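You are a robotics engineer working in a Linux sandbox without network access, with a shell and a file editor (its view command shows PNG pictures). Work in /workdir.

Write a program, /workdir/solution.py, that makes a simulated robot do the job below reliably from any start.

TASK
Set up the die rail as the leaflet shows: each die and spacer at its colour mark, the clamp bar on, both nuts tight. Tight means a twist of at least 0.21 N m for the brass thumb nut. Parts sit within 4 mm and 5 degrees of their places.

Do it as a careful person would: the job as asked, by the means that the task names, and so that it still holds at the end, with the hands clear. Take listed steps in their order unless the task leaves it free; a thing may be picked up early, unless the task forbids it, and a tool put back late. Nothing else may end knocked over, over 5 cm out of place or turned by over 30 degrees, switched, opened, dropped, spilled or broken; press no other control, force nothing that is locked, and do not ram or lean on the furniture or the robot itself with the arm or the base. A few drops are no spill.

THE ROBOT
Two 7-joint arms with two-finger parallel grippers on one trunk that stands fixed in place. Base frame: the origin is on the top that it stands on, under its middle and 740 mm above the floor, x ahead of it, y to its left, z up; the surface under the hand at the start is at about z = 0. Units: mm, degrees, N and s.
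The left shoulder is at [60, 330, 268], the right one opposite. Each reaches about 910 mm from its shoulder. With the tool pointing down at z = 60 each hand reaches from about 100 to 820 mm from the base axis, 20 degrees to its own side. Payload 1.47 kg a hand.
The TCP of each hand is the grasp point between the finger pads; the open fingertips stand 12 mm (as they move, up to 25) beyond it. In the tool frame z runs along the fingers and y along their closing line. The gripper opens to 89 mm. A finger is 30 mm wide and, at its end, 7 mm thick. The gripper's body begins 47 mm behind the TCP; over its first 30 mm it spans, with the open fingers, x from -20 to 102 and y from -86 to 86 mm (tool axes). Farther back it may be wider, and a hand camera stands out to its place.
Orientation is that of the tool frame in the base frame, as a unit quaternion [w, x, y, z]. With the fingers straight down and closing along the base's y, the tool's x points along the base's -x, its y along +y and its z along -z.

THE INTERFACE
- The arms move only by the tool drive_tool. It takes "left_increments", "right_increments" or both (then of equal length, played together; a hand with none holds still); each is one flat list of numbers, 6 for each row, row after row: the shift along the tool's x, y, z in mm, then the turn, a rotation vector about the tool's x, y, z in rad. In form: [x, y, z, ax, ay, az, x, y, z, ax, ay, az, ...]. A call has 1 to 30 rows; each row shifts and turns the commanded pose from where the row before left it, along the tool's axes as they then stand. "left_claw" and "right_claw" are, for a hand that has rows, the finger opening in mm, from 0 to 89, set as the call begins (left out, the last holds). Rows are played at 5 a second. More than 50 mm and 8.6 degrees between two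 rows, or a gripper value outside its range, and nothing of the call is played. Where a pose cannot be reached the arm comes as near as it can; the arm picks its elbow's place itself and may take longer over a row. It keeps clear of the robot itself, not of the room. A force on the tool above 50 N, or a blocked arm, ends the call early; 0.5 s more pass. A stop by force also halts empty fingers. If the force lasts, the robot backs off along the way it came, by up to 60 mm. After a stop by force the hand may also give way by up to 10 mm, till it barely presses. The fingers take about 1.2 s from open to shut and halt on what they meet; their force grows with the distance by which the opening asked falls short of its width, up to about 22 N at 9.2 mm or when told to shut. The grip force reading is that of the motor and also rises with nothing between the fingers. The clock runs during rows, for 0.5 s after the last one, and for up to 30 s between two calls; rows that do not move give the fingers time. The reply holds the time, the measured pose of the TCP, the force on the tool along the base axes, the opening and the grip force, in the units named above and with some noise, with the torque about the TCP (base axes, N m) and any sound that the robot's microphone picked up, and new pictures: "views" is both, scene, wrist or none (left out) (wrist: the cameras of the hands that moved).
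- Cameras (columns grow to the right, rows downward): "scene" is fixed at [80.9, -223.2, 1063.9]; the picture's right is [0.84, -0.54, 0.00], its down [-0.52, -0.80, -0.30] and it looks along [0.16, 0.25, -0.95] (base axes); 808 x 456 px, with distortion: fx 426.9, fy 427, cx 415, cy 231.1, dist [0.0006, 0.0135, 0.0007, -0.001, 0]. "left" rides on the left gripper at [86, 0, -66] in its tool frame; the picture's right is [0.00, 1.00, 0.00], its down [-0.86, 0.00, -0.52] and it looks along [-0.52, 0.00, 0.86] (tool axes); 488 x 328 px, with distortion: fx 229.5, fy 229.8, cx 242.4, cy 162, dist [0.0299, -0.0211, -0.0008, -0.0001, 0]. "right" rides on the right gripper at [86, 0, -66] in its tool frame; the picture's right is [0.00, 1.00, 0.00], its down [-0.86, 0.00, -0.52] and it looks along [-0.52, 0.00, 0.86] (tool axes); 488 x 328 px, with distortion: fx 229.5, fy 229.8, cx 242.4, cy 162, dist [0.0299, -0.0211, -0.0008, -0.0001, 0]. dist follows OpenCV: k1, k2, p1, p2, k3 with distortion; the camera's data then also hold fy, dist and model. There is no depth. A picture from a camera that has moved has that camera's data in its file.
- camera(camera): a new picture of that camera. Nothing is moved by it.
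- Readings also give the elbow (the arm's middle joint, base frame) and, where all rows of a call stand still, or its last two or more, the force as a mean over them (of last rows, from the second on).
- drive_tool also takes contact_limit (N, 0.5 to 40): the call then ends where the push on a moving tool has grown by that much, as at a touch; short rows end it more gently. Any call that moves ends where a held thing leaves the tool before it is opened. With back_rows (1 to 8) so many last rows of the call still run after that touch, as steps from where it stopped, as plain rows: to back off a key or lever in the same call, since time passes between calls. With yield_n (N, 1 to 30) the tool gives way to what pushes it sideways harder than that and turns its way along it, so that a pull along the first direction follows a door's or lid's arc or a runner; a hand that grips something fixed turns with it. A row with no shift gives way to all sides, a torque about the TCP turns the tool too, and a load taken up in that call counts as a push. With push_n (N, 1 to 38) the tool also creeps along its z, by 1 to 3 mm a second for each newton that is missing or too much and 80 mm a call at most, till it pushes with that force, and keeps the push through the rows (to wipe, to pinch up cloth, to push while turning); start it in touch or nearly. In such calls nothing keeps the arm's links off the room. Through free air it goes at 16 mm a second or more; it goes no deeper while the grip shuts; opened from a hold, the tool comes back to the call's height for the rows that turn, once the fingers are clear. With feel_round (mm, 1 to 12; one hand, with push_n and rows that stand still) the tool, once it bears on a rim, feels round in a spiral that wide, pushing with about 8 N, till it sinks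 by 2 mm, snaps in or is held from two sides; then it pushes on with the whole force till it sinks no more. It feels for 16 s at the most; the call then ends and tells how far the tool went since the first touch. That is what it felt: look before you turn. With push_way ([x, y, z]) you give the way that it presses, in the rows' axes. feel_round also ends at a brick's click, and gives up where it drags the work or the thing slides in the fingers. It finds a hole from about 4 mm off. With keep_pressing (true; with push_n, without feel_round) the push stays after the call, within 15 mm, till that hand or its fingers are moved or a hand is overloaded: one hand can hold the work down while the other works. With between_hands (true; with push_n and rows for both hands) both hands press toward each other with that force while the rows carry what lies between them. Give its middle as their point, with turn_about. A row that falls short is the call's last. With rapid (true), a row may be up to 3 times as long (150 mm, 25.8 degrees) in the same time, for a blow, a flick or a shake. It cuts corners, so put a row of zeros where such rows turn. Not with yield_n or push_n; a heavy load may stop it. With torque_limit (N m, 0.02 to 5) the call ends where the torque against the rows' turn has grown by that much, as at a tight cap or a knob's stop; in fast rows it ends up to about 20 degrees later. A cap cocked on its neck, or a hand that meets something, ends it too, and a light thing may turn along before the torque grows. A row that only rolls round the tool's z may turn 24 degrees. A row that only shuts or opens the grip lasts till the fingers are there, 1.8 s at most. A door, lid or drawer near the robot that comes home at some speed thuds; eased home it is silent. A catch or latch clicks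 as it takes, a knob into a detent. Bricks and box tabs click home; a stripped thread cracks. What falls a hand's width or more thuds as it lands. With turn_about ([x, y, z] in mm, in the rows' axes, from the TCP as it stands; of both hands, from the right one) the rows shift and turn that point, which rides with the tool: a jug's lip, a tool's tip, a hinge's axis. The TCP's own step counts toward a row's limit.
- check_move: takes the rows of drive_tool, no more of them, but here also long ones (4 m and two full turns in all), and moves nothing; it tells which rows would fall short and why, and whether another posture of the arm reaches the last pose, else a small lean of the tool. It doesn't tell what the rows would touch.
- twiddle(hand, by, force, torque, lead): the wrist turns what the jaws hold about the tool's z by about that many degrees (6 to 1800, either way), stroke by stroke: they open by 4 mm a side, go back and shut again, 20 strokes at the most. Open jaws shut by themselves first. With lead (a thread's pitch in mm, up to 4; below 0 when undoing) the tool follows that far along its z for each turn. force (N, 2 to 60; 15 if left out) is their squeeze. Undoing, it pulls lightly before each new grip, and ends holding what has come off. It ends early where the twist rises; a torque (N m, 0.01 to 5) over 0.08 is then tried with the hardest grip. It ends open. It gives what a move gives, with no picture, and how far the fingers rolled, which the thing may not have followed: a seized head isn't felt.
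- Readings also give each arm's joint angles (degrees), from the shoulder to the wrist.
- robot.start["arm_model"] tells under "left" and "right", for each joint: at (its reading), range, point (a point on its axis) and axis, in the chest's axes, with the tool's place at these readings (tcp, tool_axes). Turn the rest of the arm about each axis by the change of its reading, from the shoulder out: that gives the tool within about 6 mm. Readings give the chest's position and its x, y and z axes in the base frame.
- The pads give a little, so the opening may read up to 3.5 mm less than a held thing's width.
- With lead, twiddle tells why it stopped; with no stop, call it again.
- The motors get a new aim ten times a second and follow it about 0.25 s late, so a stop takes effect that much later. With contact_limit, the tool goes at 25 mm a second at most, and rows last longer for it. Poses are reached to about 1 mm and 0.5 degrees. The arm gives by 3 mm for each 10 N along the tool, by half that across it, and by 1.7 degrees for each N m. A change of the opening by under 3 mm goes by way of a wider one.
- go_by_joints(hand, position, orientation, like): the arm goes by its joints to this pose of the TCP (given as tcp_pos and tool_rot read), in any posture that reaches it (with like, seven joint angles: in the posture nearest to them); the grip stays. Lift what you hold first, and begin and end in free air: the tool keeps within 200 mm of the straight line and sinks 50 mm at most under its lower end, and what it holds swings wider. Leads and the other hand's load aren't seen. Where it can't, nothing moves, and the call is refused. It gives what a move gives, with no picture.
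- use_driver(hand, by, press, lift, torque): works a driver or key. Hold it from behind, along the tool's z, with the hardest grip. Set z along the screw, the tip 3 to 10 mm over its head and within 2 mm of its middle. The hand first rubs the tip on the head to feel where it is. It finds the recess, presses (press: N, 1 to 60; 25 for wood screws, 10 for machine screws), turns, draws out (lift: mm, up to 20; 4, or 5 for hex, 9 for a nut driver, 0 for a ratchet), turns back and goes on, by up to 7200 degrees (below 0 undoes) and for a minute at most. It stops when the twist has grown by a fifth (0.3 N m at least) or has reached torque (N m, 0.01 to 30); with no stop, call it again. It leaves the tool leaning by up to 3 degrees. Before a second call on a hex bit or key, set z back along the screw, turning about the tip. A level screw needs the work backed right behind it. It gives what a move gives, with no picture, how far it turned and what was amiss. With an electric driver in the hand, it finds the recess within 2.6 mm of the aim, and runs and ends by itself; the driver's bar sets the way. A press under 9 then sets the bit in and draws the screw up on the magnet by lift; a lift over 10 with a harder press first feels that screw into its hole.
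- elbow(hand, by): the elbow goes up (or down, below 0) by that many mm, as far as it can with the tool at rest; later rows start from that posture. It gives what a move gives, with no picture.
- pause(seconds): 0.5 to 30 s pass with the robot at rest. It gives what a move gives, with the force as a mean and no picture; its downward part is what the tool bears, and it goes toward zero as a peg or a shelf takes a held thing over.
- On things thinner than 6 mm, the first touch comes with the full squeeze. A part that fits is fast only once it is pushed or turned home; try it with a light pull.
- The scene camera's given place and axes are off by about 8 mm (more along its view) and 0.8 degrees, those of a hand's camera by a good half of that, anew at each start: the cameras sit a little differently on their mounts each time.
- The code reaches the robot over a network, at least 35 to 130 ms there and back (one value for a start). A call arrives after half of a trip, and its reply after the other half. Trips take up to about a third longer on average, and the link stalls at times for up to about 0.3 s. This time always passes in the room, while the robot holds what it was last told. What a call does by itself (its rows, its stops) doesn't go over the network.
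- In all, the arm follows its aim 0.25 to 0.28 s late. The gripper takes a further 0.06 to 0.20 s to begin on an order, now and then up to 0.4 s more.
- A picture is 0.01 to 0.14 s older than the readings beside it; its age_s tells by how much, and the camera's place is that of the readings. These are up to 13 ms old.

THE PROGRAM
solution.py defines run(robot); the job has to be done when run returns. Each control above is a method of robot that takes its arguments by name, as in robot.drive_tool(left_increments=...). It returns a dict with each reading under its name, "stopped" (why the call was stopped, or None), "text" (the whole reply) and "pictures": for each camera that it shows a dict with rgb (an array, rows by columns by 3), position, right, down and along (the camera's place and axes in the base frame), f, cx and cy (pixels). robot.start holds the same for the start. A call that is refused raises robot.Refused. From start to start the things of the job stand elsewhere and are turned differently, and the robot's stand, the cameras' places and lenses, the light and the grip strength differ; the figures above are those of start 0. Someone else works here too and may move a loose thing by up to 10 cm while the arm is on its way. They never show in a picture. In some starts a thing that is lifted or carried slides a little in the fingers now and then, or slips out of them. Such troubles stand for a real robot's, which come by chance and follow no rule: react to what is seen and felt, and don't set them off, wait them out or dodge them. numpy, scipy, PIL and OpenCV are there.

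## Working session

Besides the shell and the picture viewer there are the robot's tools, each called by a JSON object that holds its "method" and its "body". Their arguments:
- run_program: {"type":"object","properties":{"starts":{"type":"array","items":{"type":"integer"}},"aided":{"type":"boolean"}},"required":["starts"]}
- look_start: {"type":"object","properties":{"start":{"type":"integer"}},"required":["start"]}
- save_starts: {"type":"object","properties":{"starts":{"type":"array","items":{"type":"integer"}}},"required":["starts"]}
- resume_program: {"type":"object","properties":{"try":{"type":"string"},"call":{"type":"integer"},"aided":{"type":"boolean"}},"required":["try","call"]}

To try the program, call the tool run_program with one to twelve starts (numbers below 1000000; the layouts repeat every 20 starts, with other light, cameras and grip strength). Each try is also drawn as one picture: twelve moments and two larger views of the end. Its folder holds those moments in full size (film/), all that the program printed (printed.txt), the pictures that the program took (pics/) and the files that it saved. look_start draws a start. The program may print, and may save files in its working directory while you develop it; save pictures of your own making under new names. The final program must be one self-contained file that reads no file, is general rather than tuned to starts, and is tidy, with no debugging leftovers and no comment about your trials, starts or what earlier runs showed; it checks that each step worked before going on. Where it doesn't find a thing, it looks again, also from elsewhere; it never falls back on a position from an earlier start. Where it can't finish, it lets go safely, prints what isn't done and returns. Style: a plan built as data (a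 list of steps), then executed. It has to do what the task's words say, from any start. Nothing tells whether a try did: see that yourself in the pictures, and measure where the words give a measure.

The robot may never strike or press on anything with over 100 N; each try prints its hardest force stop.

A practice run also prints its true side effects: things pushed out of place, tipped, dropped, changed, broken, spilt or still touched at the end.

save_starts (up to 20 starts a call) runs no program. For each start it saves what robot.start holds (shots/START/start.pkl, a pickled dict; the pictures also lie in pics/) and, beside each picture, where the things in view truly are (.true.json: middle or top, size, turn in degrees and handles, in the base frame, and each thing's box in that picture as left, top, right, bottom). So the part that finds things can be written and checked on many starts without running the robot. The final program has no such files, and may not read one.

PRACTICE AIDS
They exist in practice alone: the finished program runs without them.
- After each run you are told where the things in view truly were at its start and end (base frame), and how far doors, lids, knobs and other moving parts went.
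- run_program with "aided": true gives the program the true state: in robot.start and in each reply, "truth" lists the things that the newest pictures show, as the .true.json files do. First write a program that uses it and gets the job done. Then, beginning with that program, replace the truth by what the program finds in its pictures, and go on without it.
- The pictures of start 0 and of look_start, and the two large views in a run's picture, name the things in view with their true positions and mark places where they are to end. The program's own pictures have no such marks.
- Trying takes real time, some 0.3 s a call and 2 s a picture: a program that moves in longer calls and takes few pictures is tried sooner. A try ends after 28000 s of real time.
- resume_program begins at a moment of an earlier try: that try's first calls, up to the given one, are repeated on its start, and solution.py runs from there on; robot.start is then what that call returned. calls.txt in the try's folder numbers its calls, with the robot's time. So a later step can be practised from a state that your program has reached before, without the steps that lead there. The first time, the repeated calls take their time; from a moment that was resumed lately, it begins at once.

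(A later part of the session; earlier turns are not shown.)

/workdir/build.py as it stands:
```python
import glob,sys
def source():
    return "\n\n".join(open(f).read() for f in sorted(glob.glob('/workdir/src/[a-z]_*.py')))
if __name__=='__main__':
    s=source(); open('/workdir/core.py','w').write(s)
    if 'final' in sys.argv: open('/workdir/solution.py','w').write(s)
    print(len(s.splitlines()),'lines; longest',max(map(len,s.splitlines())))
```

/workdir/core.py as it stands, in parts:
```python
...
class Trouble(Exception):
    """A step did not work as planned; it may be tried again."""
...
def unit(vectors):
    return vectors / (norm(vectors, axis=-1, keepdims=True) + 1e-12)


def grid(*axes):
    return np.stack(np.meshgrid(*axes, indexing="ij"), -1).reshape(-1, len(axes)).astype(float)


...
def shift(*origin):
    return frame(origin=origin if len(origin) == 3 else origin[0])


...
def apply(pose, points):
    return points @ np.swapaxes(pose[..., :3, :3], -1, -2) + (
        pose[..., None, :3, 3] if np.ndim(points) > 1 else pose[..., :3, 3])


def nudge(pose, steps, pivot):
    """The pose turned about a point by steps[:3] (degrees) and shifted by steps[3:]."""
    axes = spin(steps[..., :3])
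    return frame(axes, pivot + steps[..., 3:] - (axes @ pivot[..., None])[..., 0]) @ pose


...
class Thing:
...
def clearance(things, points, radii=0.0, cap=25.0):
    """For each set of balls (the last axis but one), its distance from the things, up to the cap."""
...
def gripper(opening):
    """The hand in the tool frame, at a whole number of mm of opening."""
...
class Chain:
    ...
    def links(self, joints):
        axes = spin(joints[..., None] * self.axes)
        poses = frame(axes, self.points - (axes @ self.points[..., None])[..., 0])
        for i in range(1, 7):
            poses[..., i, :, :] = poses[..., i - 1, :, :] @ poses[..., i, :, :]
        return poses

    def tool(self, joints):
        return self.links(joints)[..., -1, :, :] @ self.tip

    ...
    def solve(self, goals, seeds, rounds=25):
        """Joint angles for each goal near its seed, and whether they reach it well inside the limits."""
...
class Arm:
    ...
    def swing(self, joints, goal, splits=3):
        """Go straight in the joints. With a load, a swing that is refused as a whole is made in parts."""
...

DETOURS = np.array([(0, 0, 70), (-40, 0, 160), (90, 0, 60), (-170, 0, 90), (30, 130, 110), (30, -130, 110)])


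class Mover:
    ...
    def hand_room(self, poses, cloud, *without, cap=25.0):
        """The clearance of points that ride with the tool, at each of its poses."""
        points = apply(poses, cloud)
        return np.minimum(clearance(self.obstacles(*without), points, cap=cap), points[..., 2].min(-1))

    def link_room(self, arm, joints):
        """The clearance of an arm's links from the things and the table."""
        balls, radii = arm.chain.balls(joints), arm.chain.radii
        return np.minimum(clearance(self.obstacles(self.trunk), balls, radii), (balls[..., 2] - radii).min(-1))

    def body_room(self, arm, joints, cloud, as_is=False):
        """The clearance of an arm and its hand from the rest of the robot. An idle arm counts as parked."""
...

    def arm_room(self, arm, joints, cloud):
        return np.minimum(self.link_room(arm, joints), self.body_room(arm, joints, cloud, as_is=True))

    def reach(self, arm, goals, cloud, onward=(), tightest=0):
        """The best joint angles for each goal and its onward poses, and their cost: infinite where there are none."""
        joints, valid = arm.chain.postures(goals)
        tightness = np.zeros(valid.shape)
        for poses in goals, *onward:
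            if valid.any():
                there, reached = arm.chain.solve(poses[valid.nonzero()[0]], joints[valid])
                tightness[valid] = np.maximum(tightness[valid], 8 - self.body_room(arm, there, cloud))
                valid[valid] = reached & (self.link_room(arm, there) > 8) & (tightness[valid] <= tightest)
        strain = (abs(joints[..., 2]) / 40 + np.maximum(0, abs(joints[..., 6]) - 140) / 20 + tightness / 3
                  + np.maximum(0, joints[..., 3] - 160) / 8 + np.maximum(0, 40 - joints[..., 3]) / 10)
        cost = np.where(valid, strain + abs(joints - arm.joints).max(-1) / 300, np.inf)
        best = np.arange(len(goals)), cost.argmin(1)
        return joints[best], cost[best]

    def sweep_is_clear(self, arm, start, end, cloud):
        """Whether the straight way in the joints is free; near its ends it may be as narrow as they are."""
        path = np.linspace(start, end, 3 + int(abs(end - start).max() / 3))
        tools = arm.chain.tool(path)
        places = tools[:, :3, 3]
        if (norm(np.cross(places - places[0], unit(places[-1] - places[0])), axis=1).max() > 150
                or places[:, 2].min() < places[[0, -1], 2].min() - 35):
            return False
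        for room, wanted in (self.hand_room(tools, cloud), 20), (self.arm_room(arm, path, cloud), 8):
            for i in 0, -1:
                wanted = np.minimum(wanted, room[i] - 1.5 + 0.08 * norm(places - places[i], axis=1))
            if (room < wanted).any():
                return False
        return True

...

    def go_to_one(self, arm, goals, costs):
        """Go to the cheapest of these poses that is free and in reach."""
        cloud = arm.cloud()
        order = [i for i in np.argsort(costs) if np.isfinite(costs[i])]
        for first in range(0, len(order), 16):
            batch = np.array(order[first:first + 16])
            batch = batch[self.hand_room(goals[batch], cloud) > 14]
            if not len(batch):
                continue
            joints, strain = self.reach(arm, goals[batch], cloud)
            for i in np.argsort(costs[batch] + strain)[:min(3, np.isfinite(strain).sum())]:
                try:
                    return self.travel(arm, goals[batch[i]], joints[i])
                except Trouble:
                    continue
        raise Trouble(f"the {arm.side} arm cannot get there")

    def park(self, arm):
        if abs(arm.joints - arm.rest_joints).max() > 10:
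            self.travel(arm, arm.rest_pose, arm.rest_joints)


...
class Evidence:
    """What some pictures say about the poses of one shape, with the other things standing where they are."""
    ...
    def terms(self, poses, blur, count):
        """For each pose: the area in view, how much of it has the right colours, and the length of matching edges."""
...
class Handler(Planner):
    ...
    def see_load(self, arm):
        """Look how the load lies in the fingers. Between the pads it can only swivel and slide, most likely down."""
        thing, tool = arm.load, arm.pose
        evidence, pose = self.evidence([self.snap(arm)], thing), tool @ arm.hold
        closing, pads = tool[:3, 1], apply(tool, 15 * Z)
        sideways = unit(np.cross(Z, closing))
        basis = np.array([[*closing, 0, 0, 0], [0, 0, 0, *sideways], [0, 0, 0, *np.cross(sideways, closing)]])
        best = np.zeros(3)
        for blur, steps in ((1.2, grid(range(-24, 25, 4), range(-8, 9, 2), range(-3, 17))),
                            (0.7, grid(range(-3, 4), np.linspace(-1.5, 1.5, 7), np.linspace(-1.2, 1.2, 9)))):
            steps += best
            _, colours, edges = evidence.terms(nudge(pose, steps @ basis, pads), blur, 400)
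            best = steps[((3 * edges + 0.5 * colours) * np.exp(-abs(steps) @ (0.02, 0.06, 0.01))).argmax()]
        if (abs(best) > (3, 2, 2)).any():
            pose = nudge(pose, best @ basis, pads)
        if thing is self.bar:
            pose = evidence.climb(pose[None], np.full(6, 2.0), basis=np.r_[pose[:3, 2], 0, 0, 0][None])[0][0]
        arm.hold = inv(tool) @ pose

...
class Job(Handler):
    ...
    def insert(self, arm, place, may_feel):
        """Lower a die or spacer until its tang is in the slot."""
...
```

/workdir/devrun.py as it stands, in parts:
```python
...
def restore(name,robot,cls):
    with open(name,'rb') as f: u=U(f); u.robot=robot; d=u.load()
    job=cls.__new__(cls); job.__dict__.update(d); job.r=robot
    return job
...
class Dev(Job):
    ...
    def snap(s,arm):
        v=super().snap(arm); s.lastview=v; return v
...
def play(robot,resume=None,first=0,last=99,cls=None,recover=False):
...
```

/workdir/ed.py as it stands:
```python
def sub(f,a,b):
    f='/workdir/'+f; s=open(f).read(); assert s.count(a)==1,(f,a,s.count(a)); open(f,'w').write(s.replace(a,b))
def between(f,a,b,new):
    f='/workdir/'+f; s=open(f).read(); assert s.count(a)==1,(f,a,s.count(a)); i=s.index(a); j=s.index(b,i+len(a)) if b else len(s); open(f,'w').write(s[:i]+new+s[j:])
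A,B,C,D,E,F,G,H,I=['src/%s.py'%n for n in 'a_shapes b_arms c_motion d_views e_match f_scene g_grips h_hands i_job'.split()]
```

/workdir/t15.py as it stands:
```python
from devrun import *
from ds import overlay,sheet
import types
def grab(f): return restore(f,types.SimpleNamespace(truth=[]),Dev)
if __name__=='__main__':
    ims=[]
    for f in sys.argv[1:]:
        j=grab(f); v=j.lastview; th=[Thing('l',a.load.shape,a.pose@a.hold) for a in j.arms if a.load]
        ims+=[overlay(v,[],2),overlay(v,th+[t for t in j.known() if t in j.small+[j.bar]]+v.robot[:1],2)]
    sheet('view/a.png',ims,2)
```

```bash
cd /workdir && cat > t31.py <<'E'
import sys; from devrun import *
class R:
    Refused=Exception; truth=[]
    def p(s,*a): print(*a)
f=sys.argv[1]
job=restore(f,R(),Job)
arm=job.arms[0]
cloud=arm.cloud()
def parts(self,arm,joints,cloud):
        other, radii = self.other(arm), arm.chain.radii
        beside = other.joints
        hand, tools = other.chain.tool(beside), arm.chain.tool(joints)
        things = [Thing("hand", gripper(round(max(other.opening, 12))), hand)]
        balls, points = arm.chain.balls(joints), apply(tools, cloud[::5])
        theirs, housing = other.chain.balls(beside), apply(other.chain.links(beside)[0], other.chain.housing)
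        def apart(one, one_radii, two, two_radii):
            gaps = norm(one[..., None, :] - two[..., None, :, :], axis=-1)
            return (gaps - np.reshape(one_radii, (-1, 1)) - two_radii).min((-1, -2))
        return np.array([clearance([self.trunk] + things, balls[..., 2:, :], radii[2:]), clearance(things, points),
                       apart(balls, radii, theirs, radii) - 20, apart(points, 0, theirs, radii),
                       apart(balls, radii, housing, 82), apart(apply(tools, gripper(WIDE).corners), 0, housing, 82),
                       apart(points, 0, balls[..., :9, :], radii[:9] - 10),
                       apart(balls[..., 10:, :], radii[10:], balls[..., :3, :], radii[:3] - 10)])
def prof(a,b):
    path=np.linspace(a,b,3+int(abs(b-a).max()/3)); tools=arm.chain.tool(path)
    print(' hand',job.hand_room(tools,cloud)[:12]); print(' link',job.link_room(arm,path)[:12]); P=parts(job,arm,path,cloud)
    for i,p in enumerate(P):
        if p.min()<15: print(' body',i,p[:12])
prof(arm.joints,arm.trail[-1])
seeds=np.repeat([arm.joints],len(DETOURS),0)
vias,valid=arm.chain.solve(shift(DETOURS)@arm.chain.tool(seeds),seeds)
for d,v,ok in zip(DETOURS,vias,valid):
    print(d,v,ok,job.sweep_is_clear(arm,arm.joints,v,cloud)); prof(arm.joints,v)
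print(arm.chain.limits)
E
export OMP_NUM_THREADS=1; python3 t31.py runs/033_start14/fail7_344.pkl; python3 t31.py runs/033_start7/fail7_*.pkl
```

```text
 hand [25. 25. 25. 25. 25. 25. 25. 25. 25. 25. 25. 25.]
 link [25. 25. 25. 25. 25. 25. 25. 25. 25. 25. 25. 25.]
 body 0 [ 7.85 14.88 21.91 25.   25.   25.   25.   25.   25.   25.   25.   25.  ]
 body 5 [17.44 13.06  7.59  6.29  6.46  2.69  3.4   4.07  3.74  8.16 16.65 24.3 ]
[ 0  0 70] [  86.87    3.08    7.    127.96  -34.26   26.52 -122.95] True False
 hand [25.   25.   24.06 23.68 23.72 24.15 25.   25.  ]
 link [25. 25. 25. 25. 25. 25. 25. 25.]
 body 0 [ 7.85  8.6   9.35 10.08 10.81 11.54 12.26 12.98]
 body 5 [17.44 11.45  6.73  3.42  1.61  1.36  2.6   5.23]
[-40   0 160] [  93.34   -2.55    7.11  119.15  -25.84   41.51 -127.92] True False
 hand [25.   22.62 19.74 18.28 18.41 19.87 22.62 25.   25.   25.   25.  ]
 link [25. 25. 25. 25. 25. 25. 25. 25. 25. 25. 25.]
 body 0 [ 7.85  6.55  5.24  3.93  2.64  1.39  0.2  -0.92 -1.94 -2.85 -3.62]
 body 3 [35.39 27.24 22.54 21.69 18.97 13.18 11.32 13.61 14.58 17.1  18.19]
 body 5 [17.44  7.43  0.95 -1.27  0.97  7.24  6.95  0.94 -0.95  1.52  7.84]
[90  0 60] [  75.66    4.16    6.93  129.85  -29.05   19.7  -137.  ] True False
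 hand [25.   25.   24.54 24.01 23.67 23.5  25.   25.   25.   25.   25.   25.  ]
 link [25. 25. 25. 25. 25. 25. 25. 25. 25. 25. 25. 25.]
 body 0 [ 7.85 14.46 20.45 21.26 21.8  25.   25.   25.   25.   25.   25.   25.  ]
 body 5 [ 17.44  11.19   5.79  -1.09  -7.46 -12.8  -16.88 -19.44 -20.29 -19.39 -16.8  -17.64]
[-170    0   90] [ 107.94    9.6     7.16  114.25  -36.82   42.29 -105.15] True True
 hand [25. 25. 25. 25. 25. 25. 25. 25. 25. 25.]
 link [25. 25. 25. 25. 25. 25. 25. 25. 25. 25.]
 body 0 [  7.85  -6.08 -20.35 -29.62 -28.1  -38.73 -51.47 -64.17 -76.75 -89.15]
[ 30 130 110] [  84.68  -27.2     6.87  151.27  -20.14   30.4  -137.96] True False
 hand [25.   25.   25.   25.   20.61 11.8   9.09  6.08 -1.86 -7.22 -6.77 -3.39]
 link [25. 25. 25. 25. 25. 25. 25. 25. 25. 25. 25. 25.]
 body 0 [ 7.85 10.78  3.09 -5.   -1.19  2.52  5.89 10.47 14.86 19.05 23.04 25.  ]
[  30 -130  110] [  85.46   22.99    7.01   95.19  -26.4    37.69 -135.78] True False
 hand [ 25.    13.04   0.23 -11.83 -23.3  -34.22 -44.6  -52.95 -52.1  -50.74 -52.75 -44.52]
 link [25. 25. 25. 25. 25. 25. 25. 25. 25. 25. 25. 25.]
 body 0 [ 7.85  9.72 11.68 13.7  15.81 17.98 20.23 25.   25.   25.   25.   25.  ]
 body 2 [ 56.11  42.13  28.71  15.94   3.9   -7.29 -17.51 -28.92 -41.52 -53.58 -65.03 -75.7 ]
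 body 3 [ 35.39  20.02   5.31  -8.59 -21.41 -32.6  -41.08 -45.04 -46.43 -51.09 -56.08 -61.56]
 body 4 [61.19 50.41 40.63 31.97 24.53 18.42 13.71 10.45  8.66  8.31  9.3  11.55]
 body 5 [ 17.44   1.9  -13.1  -27.46 -40.97 -53.06 -61.94 -63.46 -59.75 -56.34 -58.4  -64.54]
[[-175. -116. -175.   -3. -175.  -95. -175.]
 [ 175.  118.  175.  181.  175.  178.  175.]]
 hand [25. 25. 25. 25. 25. 25. 25. 25. 25. 25. 25. 25.]
 link [25. 25. 25. 25. 25. 25. 25. 25. 25. 25. 25. 25.]
 body 5 [  5.49   1.15  -5.3    1.51  16.75  35.99  60.93  88.94 115.3  128.54 144.6  162.87]
[ 0  0 70] [  82.73    1.45    7.12  121.31  -15.52   48.7  -121.03] True False
 hand [25. 25. 25. 25. 25. 25.]
 link [25. 25. 25. 25. 25. 25.]
 body 5 [  5.49  -2.28  -7.67 -10.11  -9.26  -5.19]
[-40   0 160] [  88.06   -2.02    7.2   110.13  -13.39   64.03 -119.94] True False
 hand [25. 25. 25. 25. 25. 25. 25. 25. 25. 25. 25.]
 link [25. 25. 25. 25. 25. 25. 25. 25. 25. 25. 25.]
 body 2 [32.53 26.41 22.27 16.83 13.25 11.05  8.86  7.47  6.05  7.3   7.91]
 body 3 [37.71 35.61 28.74 21.78 17.89 17.57 19.03 12.98 10.67 12.5  18.3 ]
 body 5 [  5.49  -3.79  -9.97 -12.1   -9.7   -3.75  -1.33   1.21  -0.01   3.08  10.15]
[90  0 60] [  71.96    3.62    7.03  121.01  -14.08   44.68 -132.23] True False
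 hand [25. 25. 25. 25. 25. 25. 25. 25.]
 link [25. 25. 25. 25. 25. 25. 25. 25.]
 body 5 [  5.49  -2.82  -8.26 -11.17 -18.77 -22.73 -22.38 -17.82]
[-170    0   90] [ 103.1     6.14    7.29  111.18  -17.37   58.95 -101.44] True True
 hand [25. 25. 25. 25. 25. 25. 25. 25. 25.]
 link [25. 25. 25. 25. 25. 25. 25. 25. 25.]
 body 0 [ 25.    23.71   9.51  -4.97 -19.65 -22.8  -25.61 -38.05 -50.32]
 body 5 [ 5.49  4.53  3.23  8.51 20.5  37.32 57.3  77.38 99.13]
[ 30 130 110] [  77.28  -26.55    7.06  141.8    -8.91   54.21 -131.83] True False
 hand [25.   25.   25.   21.37 20.72 22.28 19.74 15.78 20.18 24.19 25.   25.  ]
 link [25. 25. 25. 25. 25. 25. 25. 25. 25. 25. 25. 25.]
 body 5 [ 5.49  6.02  9.54 15.6  23.66 29.7  36.19 44.18 53.33 63.34 73.96 84.99]
[  30 -130  110] [  81.97   24.87    7.1    83.58  -15.93   62.64 -125.88] True False
 hand [25.   25.   25.   20.13 10.55  1.28 -7.68 -5.02 -3.24 -2.01 -1.53 -1.61]
 link [25. 25. 25. 25. 25. 25. 25. 25. 25. 25. 25. 25.]
 body 2 [ 32.53  21.07  10.05  -0.48 -10.45 -19.77 -28.36 -36.91 -45.72 -53.91 -61.51 -68.1 ]
 body 3 [ 37.71  27.81  18.86  11.08   3.23  -6.99 -16.39 -26.8  -36.83 -45.88 -53.06 -56.56]
 body 4 [34.08 26.74 20.33 14.93 10.58  7.34  5.23  4.23  4.32  5.43  7.47 10.35]
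 body 5 [  5.49  -7.07 -19.36 -31.36 -42.99 -54.1  -64.17 -70.88 -68.63 -60.4  -56.66 -63.56]
[[-175. -116. -175.   -3. -175.  -95. -175.]
 [ 175.  118.  175.  181.  175.  178.  175.]]
```

```bash
cd /workdir && cat t18.py; for s in 14 19 5 6 16; do echo == $s; grep -nE "TROUBLE|REFUSED|SLID|GONE|DRIFT|\[\]" runs/033_start$s/log.txt | grep -v "clamp bar" | cut -c1-230; done; ls runs/033_start7/hand*
```

```text
from t15 import *
def hand(f):
    with open(f,'rb') as h: u=U(h); u.robot=None; return u.load()
if __name__=='__main__':
    ims=[]
    for f in sys.argv[1:]:
        d=hand(f); v=d['view']; print(f,d['truth'])
        ims+=[overlay(v,[],2),overlay(v,[Thing('l',d['thing'].shape,d['tool']@d['hold'])],2)]
    sheet('view/a.png',ims,2)
== 14
289:TROUBLE no clear way for the left arm ['seat', 'fetch', 'put_on_table', 'carry', 'hover', 'travel', 'detour']
290:TROUBLE no clear way for the left arm ['recover', 'free_hands', 'put_on_table', 'carry', 'hover', 'travel', 'detour']
291:TROUBLE no clear way for the left arm ['recover', 'free_hands', 'put_on_table', 'carry', 'hover', 'travel', 'detour']
292:TROUBLE no clear way for the left arm ['recover', 'free_hands', 'put_on_table', 'carry', 'hover', 'travel', 'detour']
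293:TROUBLE no clear way for the left arm ['recover', 'free_hands', 'put_on_table', 'carry', 'hover', 'travel', 'detour']
294:TROUBLE no clear way for the left arm ['recover', 'free_hands', 'put_on_table', 'carry', 'hover', 'travel', 'detour']
295:TROUBLE no clear way for the left arm ['recover', 'free_hands', 'put_on_table', 'carry', 'hover', 'travel', 'detour']
296:TROUBLE no clear way for the left arm ['recover', 'free_hands', 'put_on_table', 'carry', 'hover', 'travel', 'detour']
== 19
60:   REFUSED go_by_joints left position=[221.1, 280.0, 119.0] it found no way there; nothing moved [ -7. -73.  34. 178.  31.  75. 100.]
200:SLID rot [-0.  1. -0.] shift [0.29 0.   8.  ] spacer at [274.5  87.5 103.9] yaw 89.8 lean 1.0 | err [-0.5 -0.5  0.9] dyaw -0.2 tilt 3
257:TROUBLE the green die slipped out of the fingers ['seat', 'fetch', 'take', 'take', 'move', 'glide', 'drive', 'call']
308:GONE spacer at [ 380.2 -511.2   15. ] yaw 118.5 lean 90.2 | err [ 0.2 -0.2 -0. ] dyaw -1.5 tilt 90 area 0.65 vote -0.97
309:TROUBLE no longer in its place: spacer ['seat', 'fetch', 'take', 'take', 'check_round']
== 5
118:SLID rot [-0.  0.  0.] shift [-0.01  0.    3.7 ] blue die at [324.6 109.3  40.5] yaw -90.0 lean 0.0 | err [-0.4  0.3  0.5] dyaw 0.0 tilt 0
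140:TROUBLE the white die slipped out of the fingers ['seat', 'fetch', 'take', 'take', 'move', 'glide', 'drive', 'call']
334:SLID rot [ 0. -0. -0.] shift [ 0.03 -0.    3.  ] spacer at [ 412.9 -404.9  108.7] yaw 20.6 lean 33.4 | err [-0.1  0.1 -0.3] dyaw 0.6 tilt 33
368:SLID rot [-0. -4.  0.] shift [ 1.04 -0.    3.44] yellow die at [448.9 500.2 114.6] yaw 0.2 lean 3.8 | err [-0.1  0.2  0.6] dyaw 0.2 tilt 3
389:TROUBLE the yellow die slipped out of the fingers ['seat', 'fetch', 'take', 'take', 'move', 'glide', 'drive', 'call']
439:SLID rot [-0. -1. -0.] shift [-0.17 -0.    3.01] purple die at [394.5 343.2 113.6] yaw 161.4 lean 33.8 | err [1.5 1.2 1.6] dyaw -0.6 tilt 33
== 6
317:SLID rot [-0. -0.  0.] shift [ 2.   0.  -3.3] yellow die at [274.9 -60.3 121.1] yaw 89.8 lean 0.0 | err [-0.1 -1.3  3.1] dyaw -0.2 tilt 0
394:SLID rot [ 0.  0. -0.] shift [-0.01  0.    3.3 ] thumb nut at [407.6 -21.  100.6] yaw -9.4 lean 0.1 | err [-0.4  1.  -1.4] dyaw 52.6 tilt 0
== 16
runs/033_start7/hand_114_x.pkl
runs/033_start7/hand_117_x.pkl
runs/033_start7/hand_136_x.pkl
runs/033_start7/hand_138_x.pkl
runs/033_start7/hand_157_x.pkl
runs/033_start7/hand_159_x.pkl
runs/033_start7/hand_245_x.pkl
runs/033_start7/hand_248_x.pkl
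runs/033_start7/hand_266_x.pkl
runs/033_start7/hand_268_x.pkl
runs/033_start7/hand_288_x.pkl
runs/033_start7/hand_290_x.pkl
runs/033_start7/hand_294_x.pkl
runs/033_start7/hand_332_x.pkl
runs/033_start7/hand_334_x.pkl
runs/033_start7/hand_353_x.pkl
runs/033_start7/hand_355_x.pkl
runs/033_start7/hand_374_x.pkl
runs/033_start7/hand_401_x.pkl
runs/033_start7/hand_403_x.pkl
runs/033_start7/hand_430_x.pkl
runs/033_start7/hand_439_x.pkl
runs/033_start7/hand_486_x.pkl
runs/033_start7/hand_488_x.pkl
runs/033_start7/hand_492_x.pkl
runs/033_start7/hand_509_x.pkl
runs/033_start7/hand_511_x.pkl
runs/033_start7/hand_515_x.pkl
runs/033_start7/hand_553_x.pkl
runs/033_start7/hand_555_x.pkl
runs/033_start7/hand_573_x.pkl
runs/033_start7/hand_575_x.pkl
runs/033_start7/hand_595_x.pkl
runs/033_start7/hand_597_x.pkl
```

```bash
cd /workdir && export OMP_NUM_THREADS=1; ls runs/033_start6/hand* | tr '\n' ' '; sed -n '315,322p' runs/033_start6/log.txt | cut -c1-200; python3 t18.py runs/033_start7/hand_488_x.pkl runs/033_start7/hand_511_x.pkl
```

```text
runs/033_start6/hand_125_x.pkl runs/033_start6/hand_127_x.pkl runs/033_start6/hand_166_x.pkl runs/033_start6/hand_168_x.pkl runs/033_start6/hand_285_x.pkl runs/033_start6/hand_287_x.pkl runs/033_start6/hand_331_x.pkl runs/033_start6/hand_333_x.pkl runs/033_start6/hand_379_x.pkl runs/033_start6/hand_381_x.pkl runs/033_start6/hand_413_x.pkl runs/033_start6/hand_415_x.pkl runs/033_start6/hand_492_x.pkl runs/033_start6/hand_495_x.pkl runs/033_start6/hand_526_x.pkl runs/033_start6/hand_528_x.pkl runs/033_start6/hand_573_x.pkl runs/033_start6/hand_575_x.pkl runs/033_start6/hand_615_x.pkl runs/033_start6/hand_617_x.pkl runs/033_start6/hand_694_x.pkl runs/033_start6/hand_696_x.pkl runs/033_start6/hand_777_x.pkl runs/033_start6/hand_779_x.pkl   527 t663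 [0.3+3.9] go_by l position=[274.9, -59.1, 137.6] -> [274.8, -59.4, 137.3] F[0.9, 0.6, -2.6] w24.0 g28.2 1.0  
  528 t664 [0.0+1.9] drive l left=[0.0, 0.0, 0.0, 0.0, 0.0, 0.0] views=wrist -> [274.9, -59.3, 137.4] F[-0.2, -0.2, -2.5] w24.0 g28.3   
SLID rot [-0. -0.  0.] shift [ 2.   0.  -3.3] yellow die at [274.9 -60.3 121.1] yaw 89.8 lean 0.0 | err [-0.1 -1.3  3.1] dyaw -0.2 tilt 0
  529 t666 [0.4+2.0] drive l left=[-2.0, 0.0, 23.3, 0.0, 0.0, -0.0] -> [274.9, -56.2, 114.4] F[0.6, 0.0, -3.1] w24.0 g28.3   
  530 t669 [0.0+3.1] drive l left=[0.0, 0.0, 45.0, -0.0, 0.0, 0.0] contact_limit=5 -> [274.7, -58.0, 68.8] F[-0.5, -0.6, -2.6] w24.0 g27.7   
  531 t673 [0.0+4.0] drive l left=[-0.0, 0.0, 22.0, -0.0, 0.0, 0.0] contact_limit=12 -> [274.5, -55.9, 59.4] F[1.7, 0.2, -2.3] w24.0 g28.0  stopped in row 17 (left hand): the force on the tool changed
DOWN 3.1 in rail [96.75 -0.07 17.1 ]
  532 t674 [0.0+1.5] drive l left=[-1.2, 0.4, -1.5, 0.4, 0.1, 0.0] -> [274.5, -55.2, 60.4] F[2.0, -0.8, -3.1] w24.0 g28.3   
runs/033_start7/hand_488_x.pkl {'name': 'yellow-marked die', 'centre': [325.0, -108.0, 115.0], 'size': [30.0, 40.0, 52.0], 'yaw': -90.0, 'tilt': 0, 'foot_top_z': [88.0, 141.0]}
runs/033_start7/hand_511_x.pkl {'name': 'purple-marked die', 'centre': [325.0, -142.0, 118.0], 'size': [40.0, 40.0, 52.0], 'yaw': -90.0, 'tilt': 0, 'foot_top_z': [91.0, 144.0]}
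```

View /workdir/view/a.png

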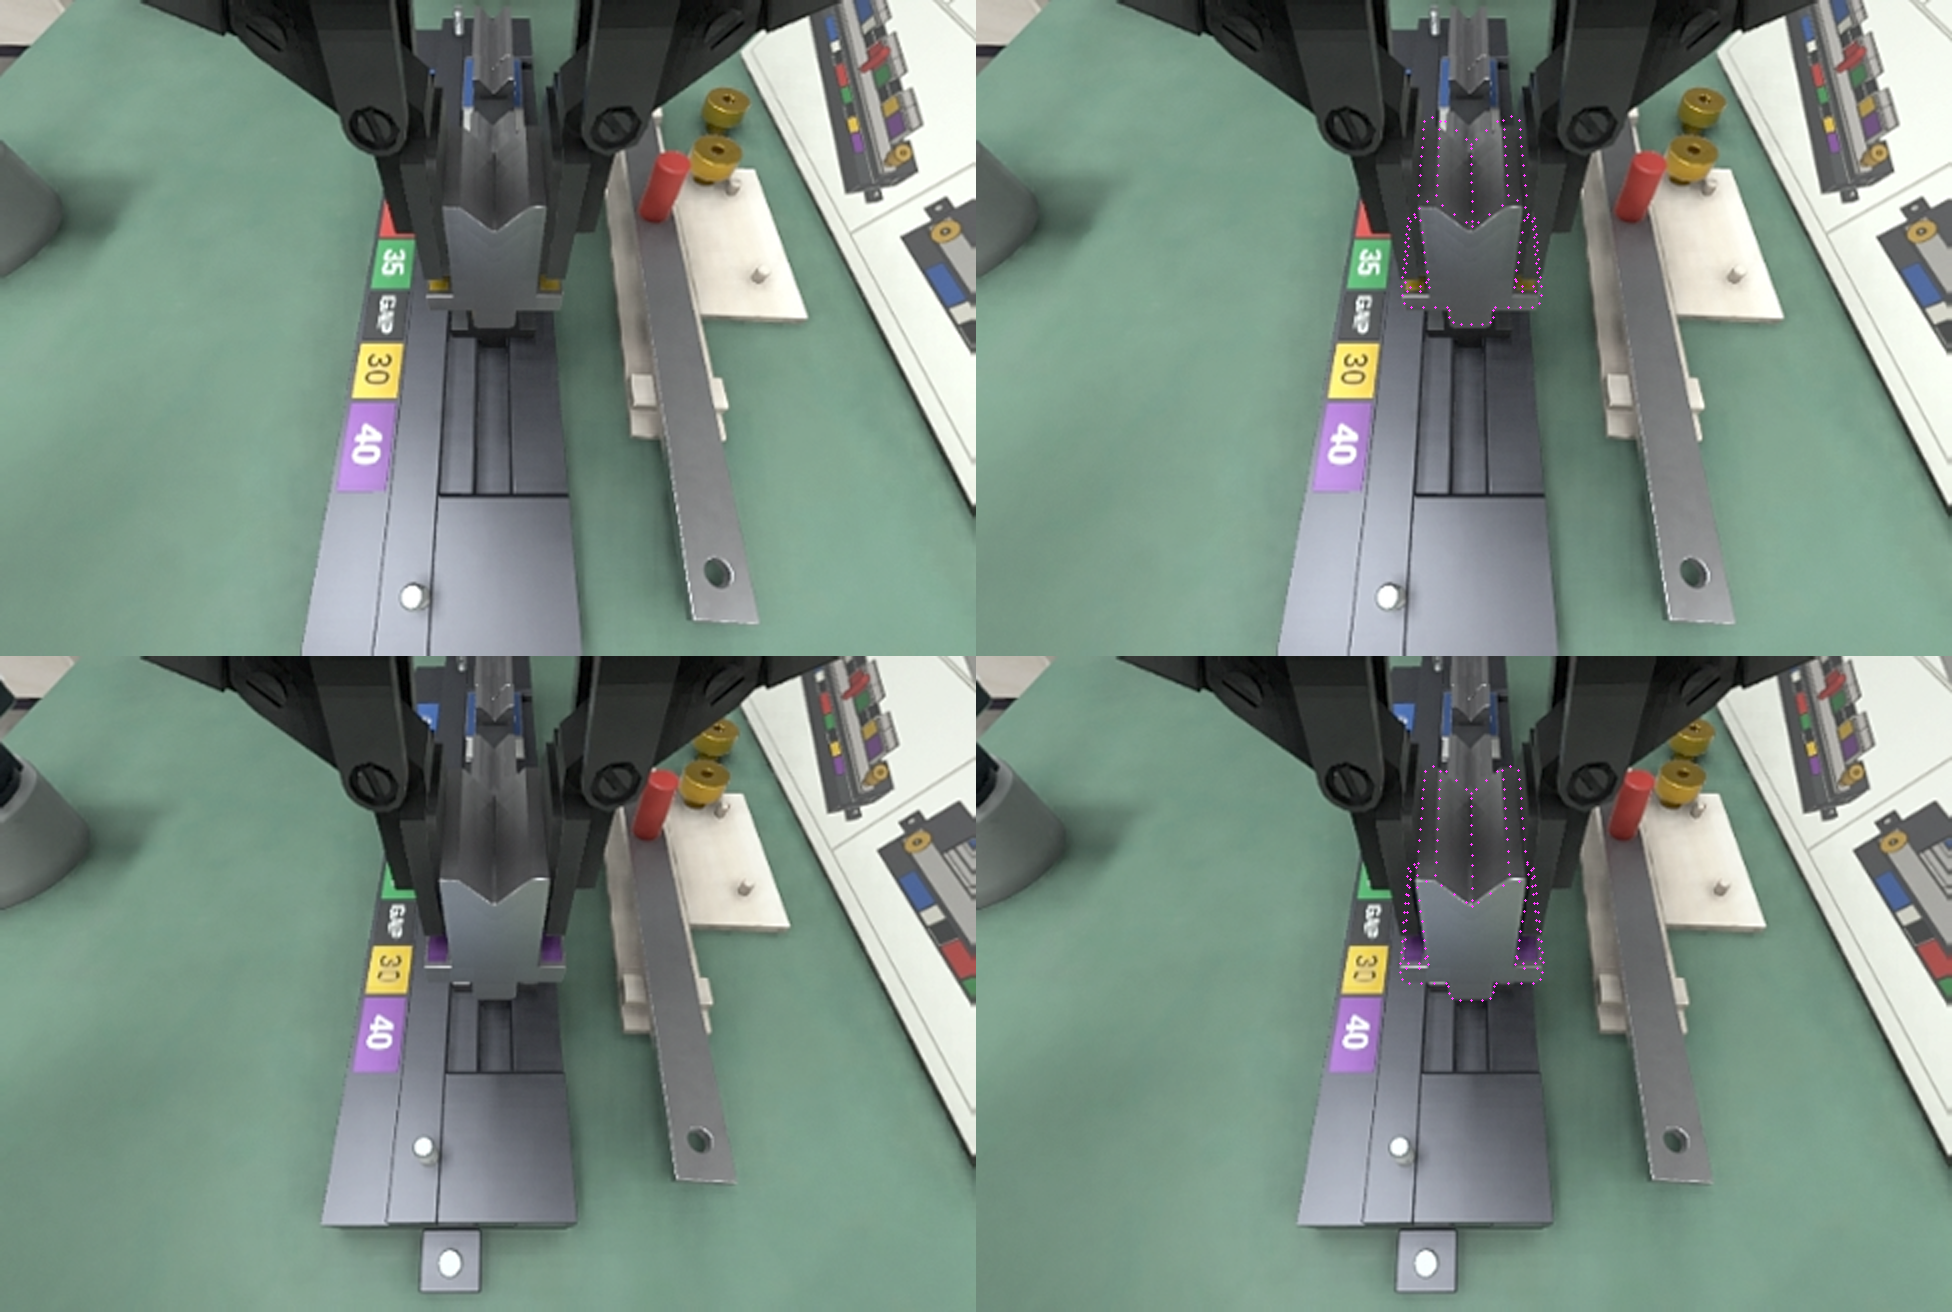

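```bash
cd /workdir && cat > t32.py <<'E'
import sys,glob; from t18 import *
import multiprocessing as mp
def one(f):
    d=hand(f); thing,tool,v=d['thing'],d['tool'],d['view']
    if d['truth'] is None: return None
    ev=Evidence([v],thing.shape,d['others']); pose=tool@d['hold']
    closing, pads = tool[:3, 1], apply(tool, 15 * Z)
    sideways = unit(np.cross(Z, closing))
    basis = np.array([[*closing, 0, 0, 0], [0, 0, 0, *sideways], [0, 0, 0, *np.cross(sideways, closing)]])
    out=[apply(pose,thing.shape.middle)-d['truth']['centre']]
    steps0=grid(range(-24, 25, 4), range(-8, 9, 2), range(-3, 17)); T0=ev.terms(nudge(pose, steps0 @ basis, pads),1.2,400)
    for power,up,side in VAR:
        best=np.zeros(3)
        for blur, steps in ((1.2,steps0.copy()),(0.7, grid(range(-3, 4), np.linspace(-1.5, 1.5, 7), np.linspace(-1.2, 1.2, 9)))):
            steps+=best; P=nudge(pose, steps @ basis, pads)
            _,c,e=T0 if blur>1 else ev.terms(P,blur,400)
            far=norm(apply(P,thing.shape.middle)-v.eye,axis=1)**power
            best=steps[((3*e+.5*c)*far*np.exp(-abs(steps)@(.02,side,.01)+up*np.minimum(0,steps[:,2]))).argmax()]
        p=nudge(pose,best@basis,pads) if (abs(best)>(3,2,2)).any() else pose
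        out.append(apply(p,thing.shape.middle)-d['truth']['centre'])
    return f,thing.name,np.array(out)
VAR=[(0,0,.06),(0,.08,.06),(1.5,0,.06),(1.5,.08,.06),(2.5,.08,.06),(1.5,.08,.09),(1.5,.15,.06)]
if __name__=='__main__':
    fs=sorted(glob.glob('runs/03*/hand_*pkl')+glob.glob('runs/026*/hand_*pkl'))
    R=[r for r in mp.Pool(2).map(one,fs) if r and 'bar' not in r[1]]
    E=np.array([r[2] for r in R]); N=norm(E,axis=2)
    print(len(R)); print('>2.5',(N>2.5).sum(0),'>4',(N>4).sum(0),'mean',N.mean(0))
    for r,n in zip(R,N):
        if n[1:].max()>3: print(r[0][5:],r[1],n.round(1))
E
export OMP_NUM_THREADS=1 OPENBLAS_NUM_THREADS=1; time python3 t32.py
```

```text
356
>2.5 [21  3  3  3  3  3  3  3] >4 [13  1  1  0  0  0  1  0] mean [1.05 0.76 0.76 0.76 0.76 0.76 0.76 0.76]
026_start7/hand_105_x.pkl blue die [3.4 3.4 3.4 3.4 3.4 3.4 3.4 3.4]
033_start7/hand_492_x.pkl yellow die [7.5 4.7 4.7 3.8 3.8 3.8 4.7 3.8]
real	1m3.740s
user	1m59.398s
sys	0m2.437s
```

```bash
cd /workdir && cat > e1.py <<'E'
from ed import *
sub(H,'''        thing, tool = arm.load, arm.pose
        evidence, pose = self.evidence([self.snap(arm)], thing), tool @ arm.hold
''','''        thing, view = arm.load, self.snap(arm)
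        evidence, tool, pose = self.evidence([view], thing), arm.pose, arm.pose @ arm.hold
''')
sub(H,'''            _, colours, edges = evidence.terms(nudge(pose, steps @ basis, pads), blur, 400)
            best = steps[((3 * edges + 0.5 * colours) * np.exp(-abs(steps) @ (0.02, 0.06, 0.01))).argmax()]
''','''            poses = nudge(pose, steps @ basis, pads)
            _, colours, edges = evidence.terms(poses, blur, 400)
            scores = (3 * edges + 0.5 * colours) * norm(apply(poses, thing.shape.middle) - view.eye, axis=1) ** 1.5
            best = steps[(scores * np.exp(-abs(steps) @ (0.02, 0.06, 0.01))).argmax()]
''')
between(C,'    def arm_room(','    def reach(','')
between(C,'    def sweep_is_clear(','    def go_to_one(','''    def sweep_is_clear(self, arm, start, end, cloud, give):
        """Whether the straight way in the joints is free; near its ends it may be as narrow as they are."""
        path = np.linspace(start, end, 3 + int(abs(end - start).max() / 3))
        tools = arm.chain.tool(path)
        places = tools[:, :3, 3]
        if (norm(np.cross(places - places[0], unit(places[-1] - places[0])), axis=1).max() > 150
                or places[:, 2].min() < places[[0, -1], 2].min() - 35):
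            return False
        for room, wanted, slack in ((self.hand_room(tools, cloud), 20, 1.5), (self.link_room(arm, path), 8, 1.5),
                                    (self.body_room(arm, path, cloud, as_is=True), 8, give)):
            for i in 0, -1:
                wanted = np.minimum(wanted, room[i] - slack + 0.08 * norm(places - places[i], axis=1))
            if (room < wanted).any():
                return False
        return True

    def route(self, arm, joints, cloud):
        """The joint angles to pass on the shortest free way, if need be through higher, nearer or earlier poses."""
        if self.sweep_is_clear(arm, arm.joints, joints, cloud, BODY_GIVES[0]):
            return []
        seeds = np.repeat([*np.linspace(arm.joints, joints, 4), arm.rest_joints], len(DETOURS), 0)
        vias, valid = arm.chain.solve(shift(np.resize(DETOURS, (len(seeds), 3))) @ arm.chain.tool(seeds), seeds)
        vias = np.array([*vias[valid], *arm.trail[-4:], arm.rest_joints])
        room = np.minimum(self.link_room(arm, vias), self.body_room(arm, vias, cloud, as_is=True))
        stops = np.array([arm.joints, joints, *vias[(self.hand_room(arm.chain.tool(vias), cloud) > 14) & (room > 6)]])
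        for give in BODY_GIVES:
            lengths = 40 + norm(stops[:, None] - stops, axis=-1)
            is_clear = lru_cache(None)(lambda a, b: self.sweep_is_clear(arm, stops[a], stops[b], cloud, give))
            while (towards_goal := dijkstra(lengths, indices=1, return_predecessors=True)[1])[0] >= 0:
                route = [0]
                while route[-1] != 1:
                    route.append(towards_goal[route[-1]])
                blocked = next((leg for leg in itertools.pairwise(route) if not is_clear(*sorted(leg))), None)
                if not blocked:
                    return stops[route[1:-1]]
                lengths[blocked] = lengths[blocked[::-1]] = np.inf
        raise Trouble(f"no clear way for the {arm.side} arm")

    def travel(self, arm, goal, joints):
        """Go to a pose in free air, once the other arm is out of the way."""
        if not self.other(arm).load and joints is not arm.rest_joints:
            self.park(self.other(arm))
        for via in self.route(arm, joints, arm.cloud()):
            arm.swing(via, arm.chain.tool(via))
        arm.swing(joints, goal)

''')
sub(C,'''(30, -130, 110)])
''','''(30, -130, 110)])
BODY_GIVES = 1.5, 14, 28        # the body's model is cautious, and the robot guards itself: a tight way may cut into it
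''')
E
python3 e1.py && python3 build.py && grep -n "arm_room\|detour(" src/*.py t13.py devrun.py; cat > t31.py <<'E'
import sys,time; from devrun import *
class R:
    Refused=Exception; truth=[]
    def p(s,*a): print(*a)
f=sys.argv[1]
job=restore(f,R(),Job)
arm=job.arms[0]; t=time.time()
print(job.route(arm,arm.rest_joints,arm.cloud()),time.time()-t)
E
export OMP_NUM_THREADS=1; python3 t31.py runs/033_start14/fail7_344.pkl; python3 t31.py runs/033_start7/fail7_*.pkl
cat > solution.py <<'E'
import sys; sys.path.insert(0,'/workdir')
from devrun import *
def run(robot): play(robot,resume='/workdir/runs/033_start14/ck7_301.pkl',first=7)
E
```

```text
1804 lines; longest 120
[[ 56.6   4.4   4.8 127.7  -8.5  61.3 -23.4]
 [ 20.5  -4.1   5.1 115.   -5.   78.2 -15.3]] 0.5071723461151123
[[  4.1  -6.7   6.3 140.1   1.1  46.5  77.3]] 0.6350815296173096
```

```bash
cd /workdir && cat > solution.py <<'E'
import sys; sys.path.insert(0,'/workdir')
from devrun import *
def run(robot): play(robot)
E
df -h /workdir | tail -1; du -sh runs
```

```text
/dev/vda        252G  7.8G   74G  10% /
6.3G	runs
```

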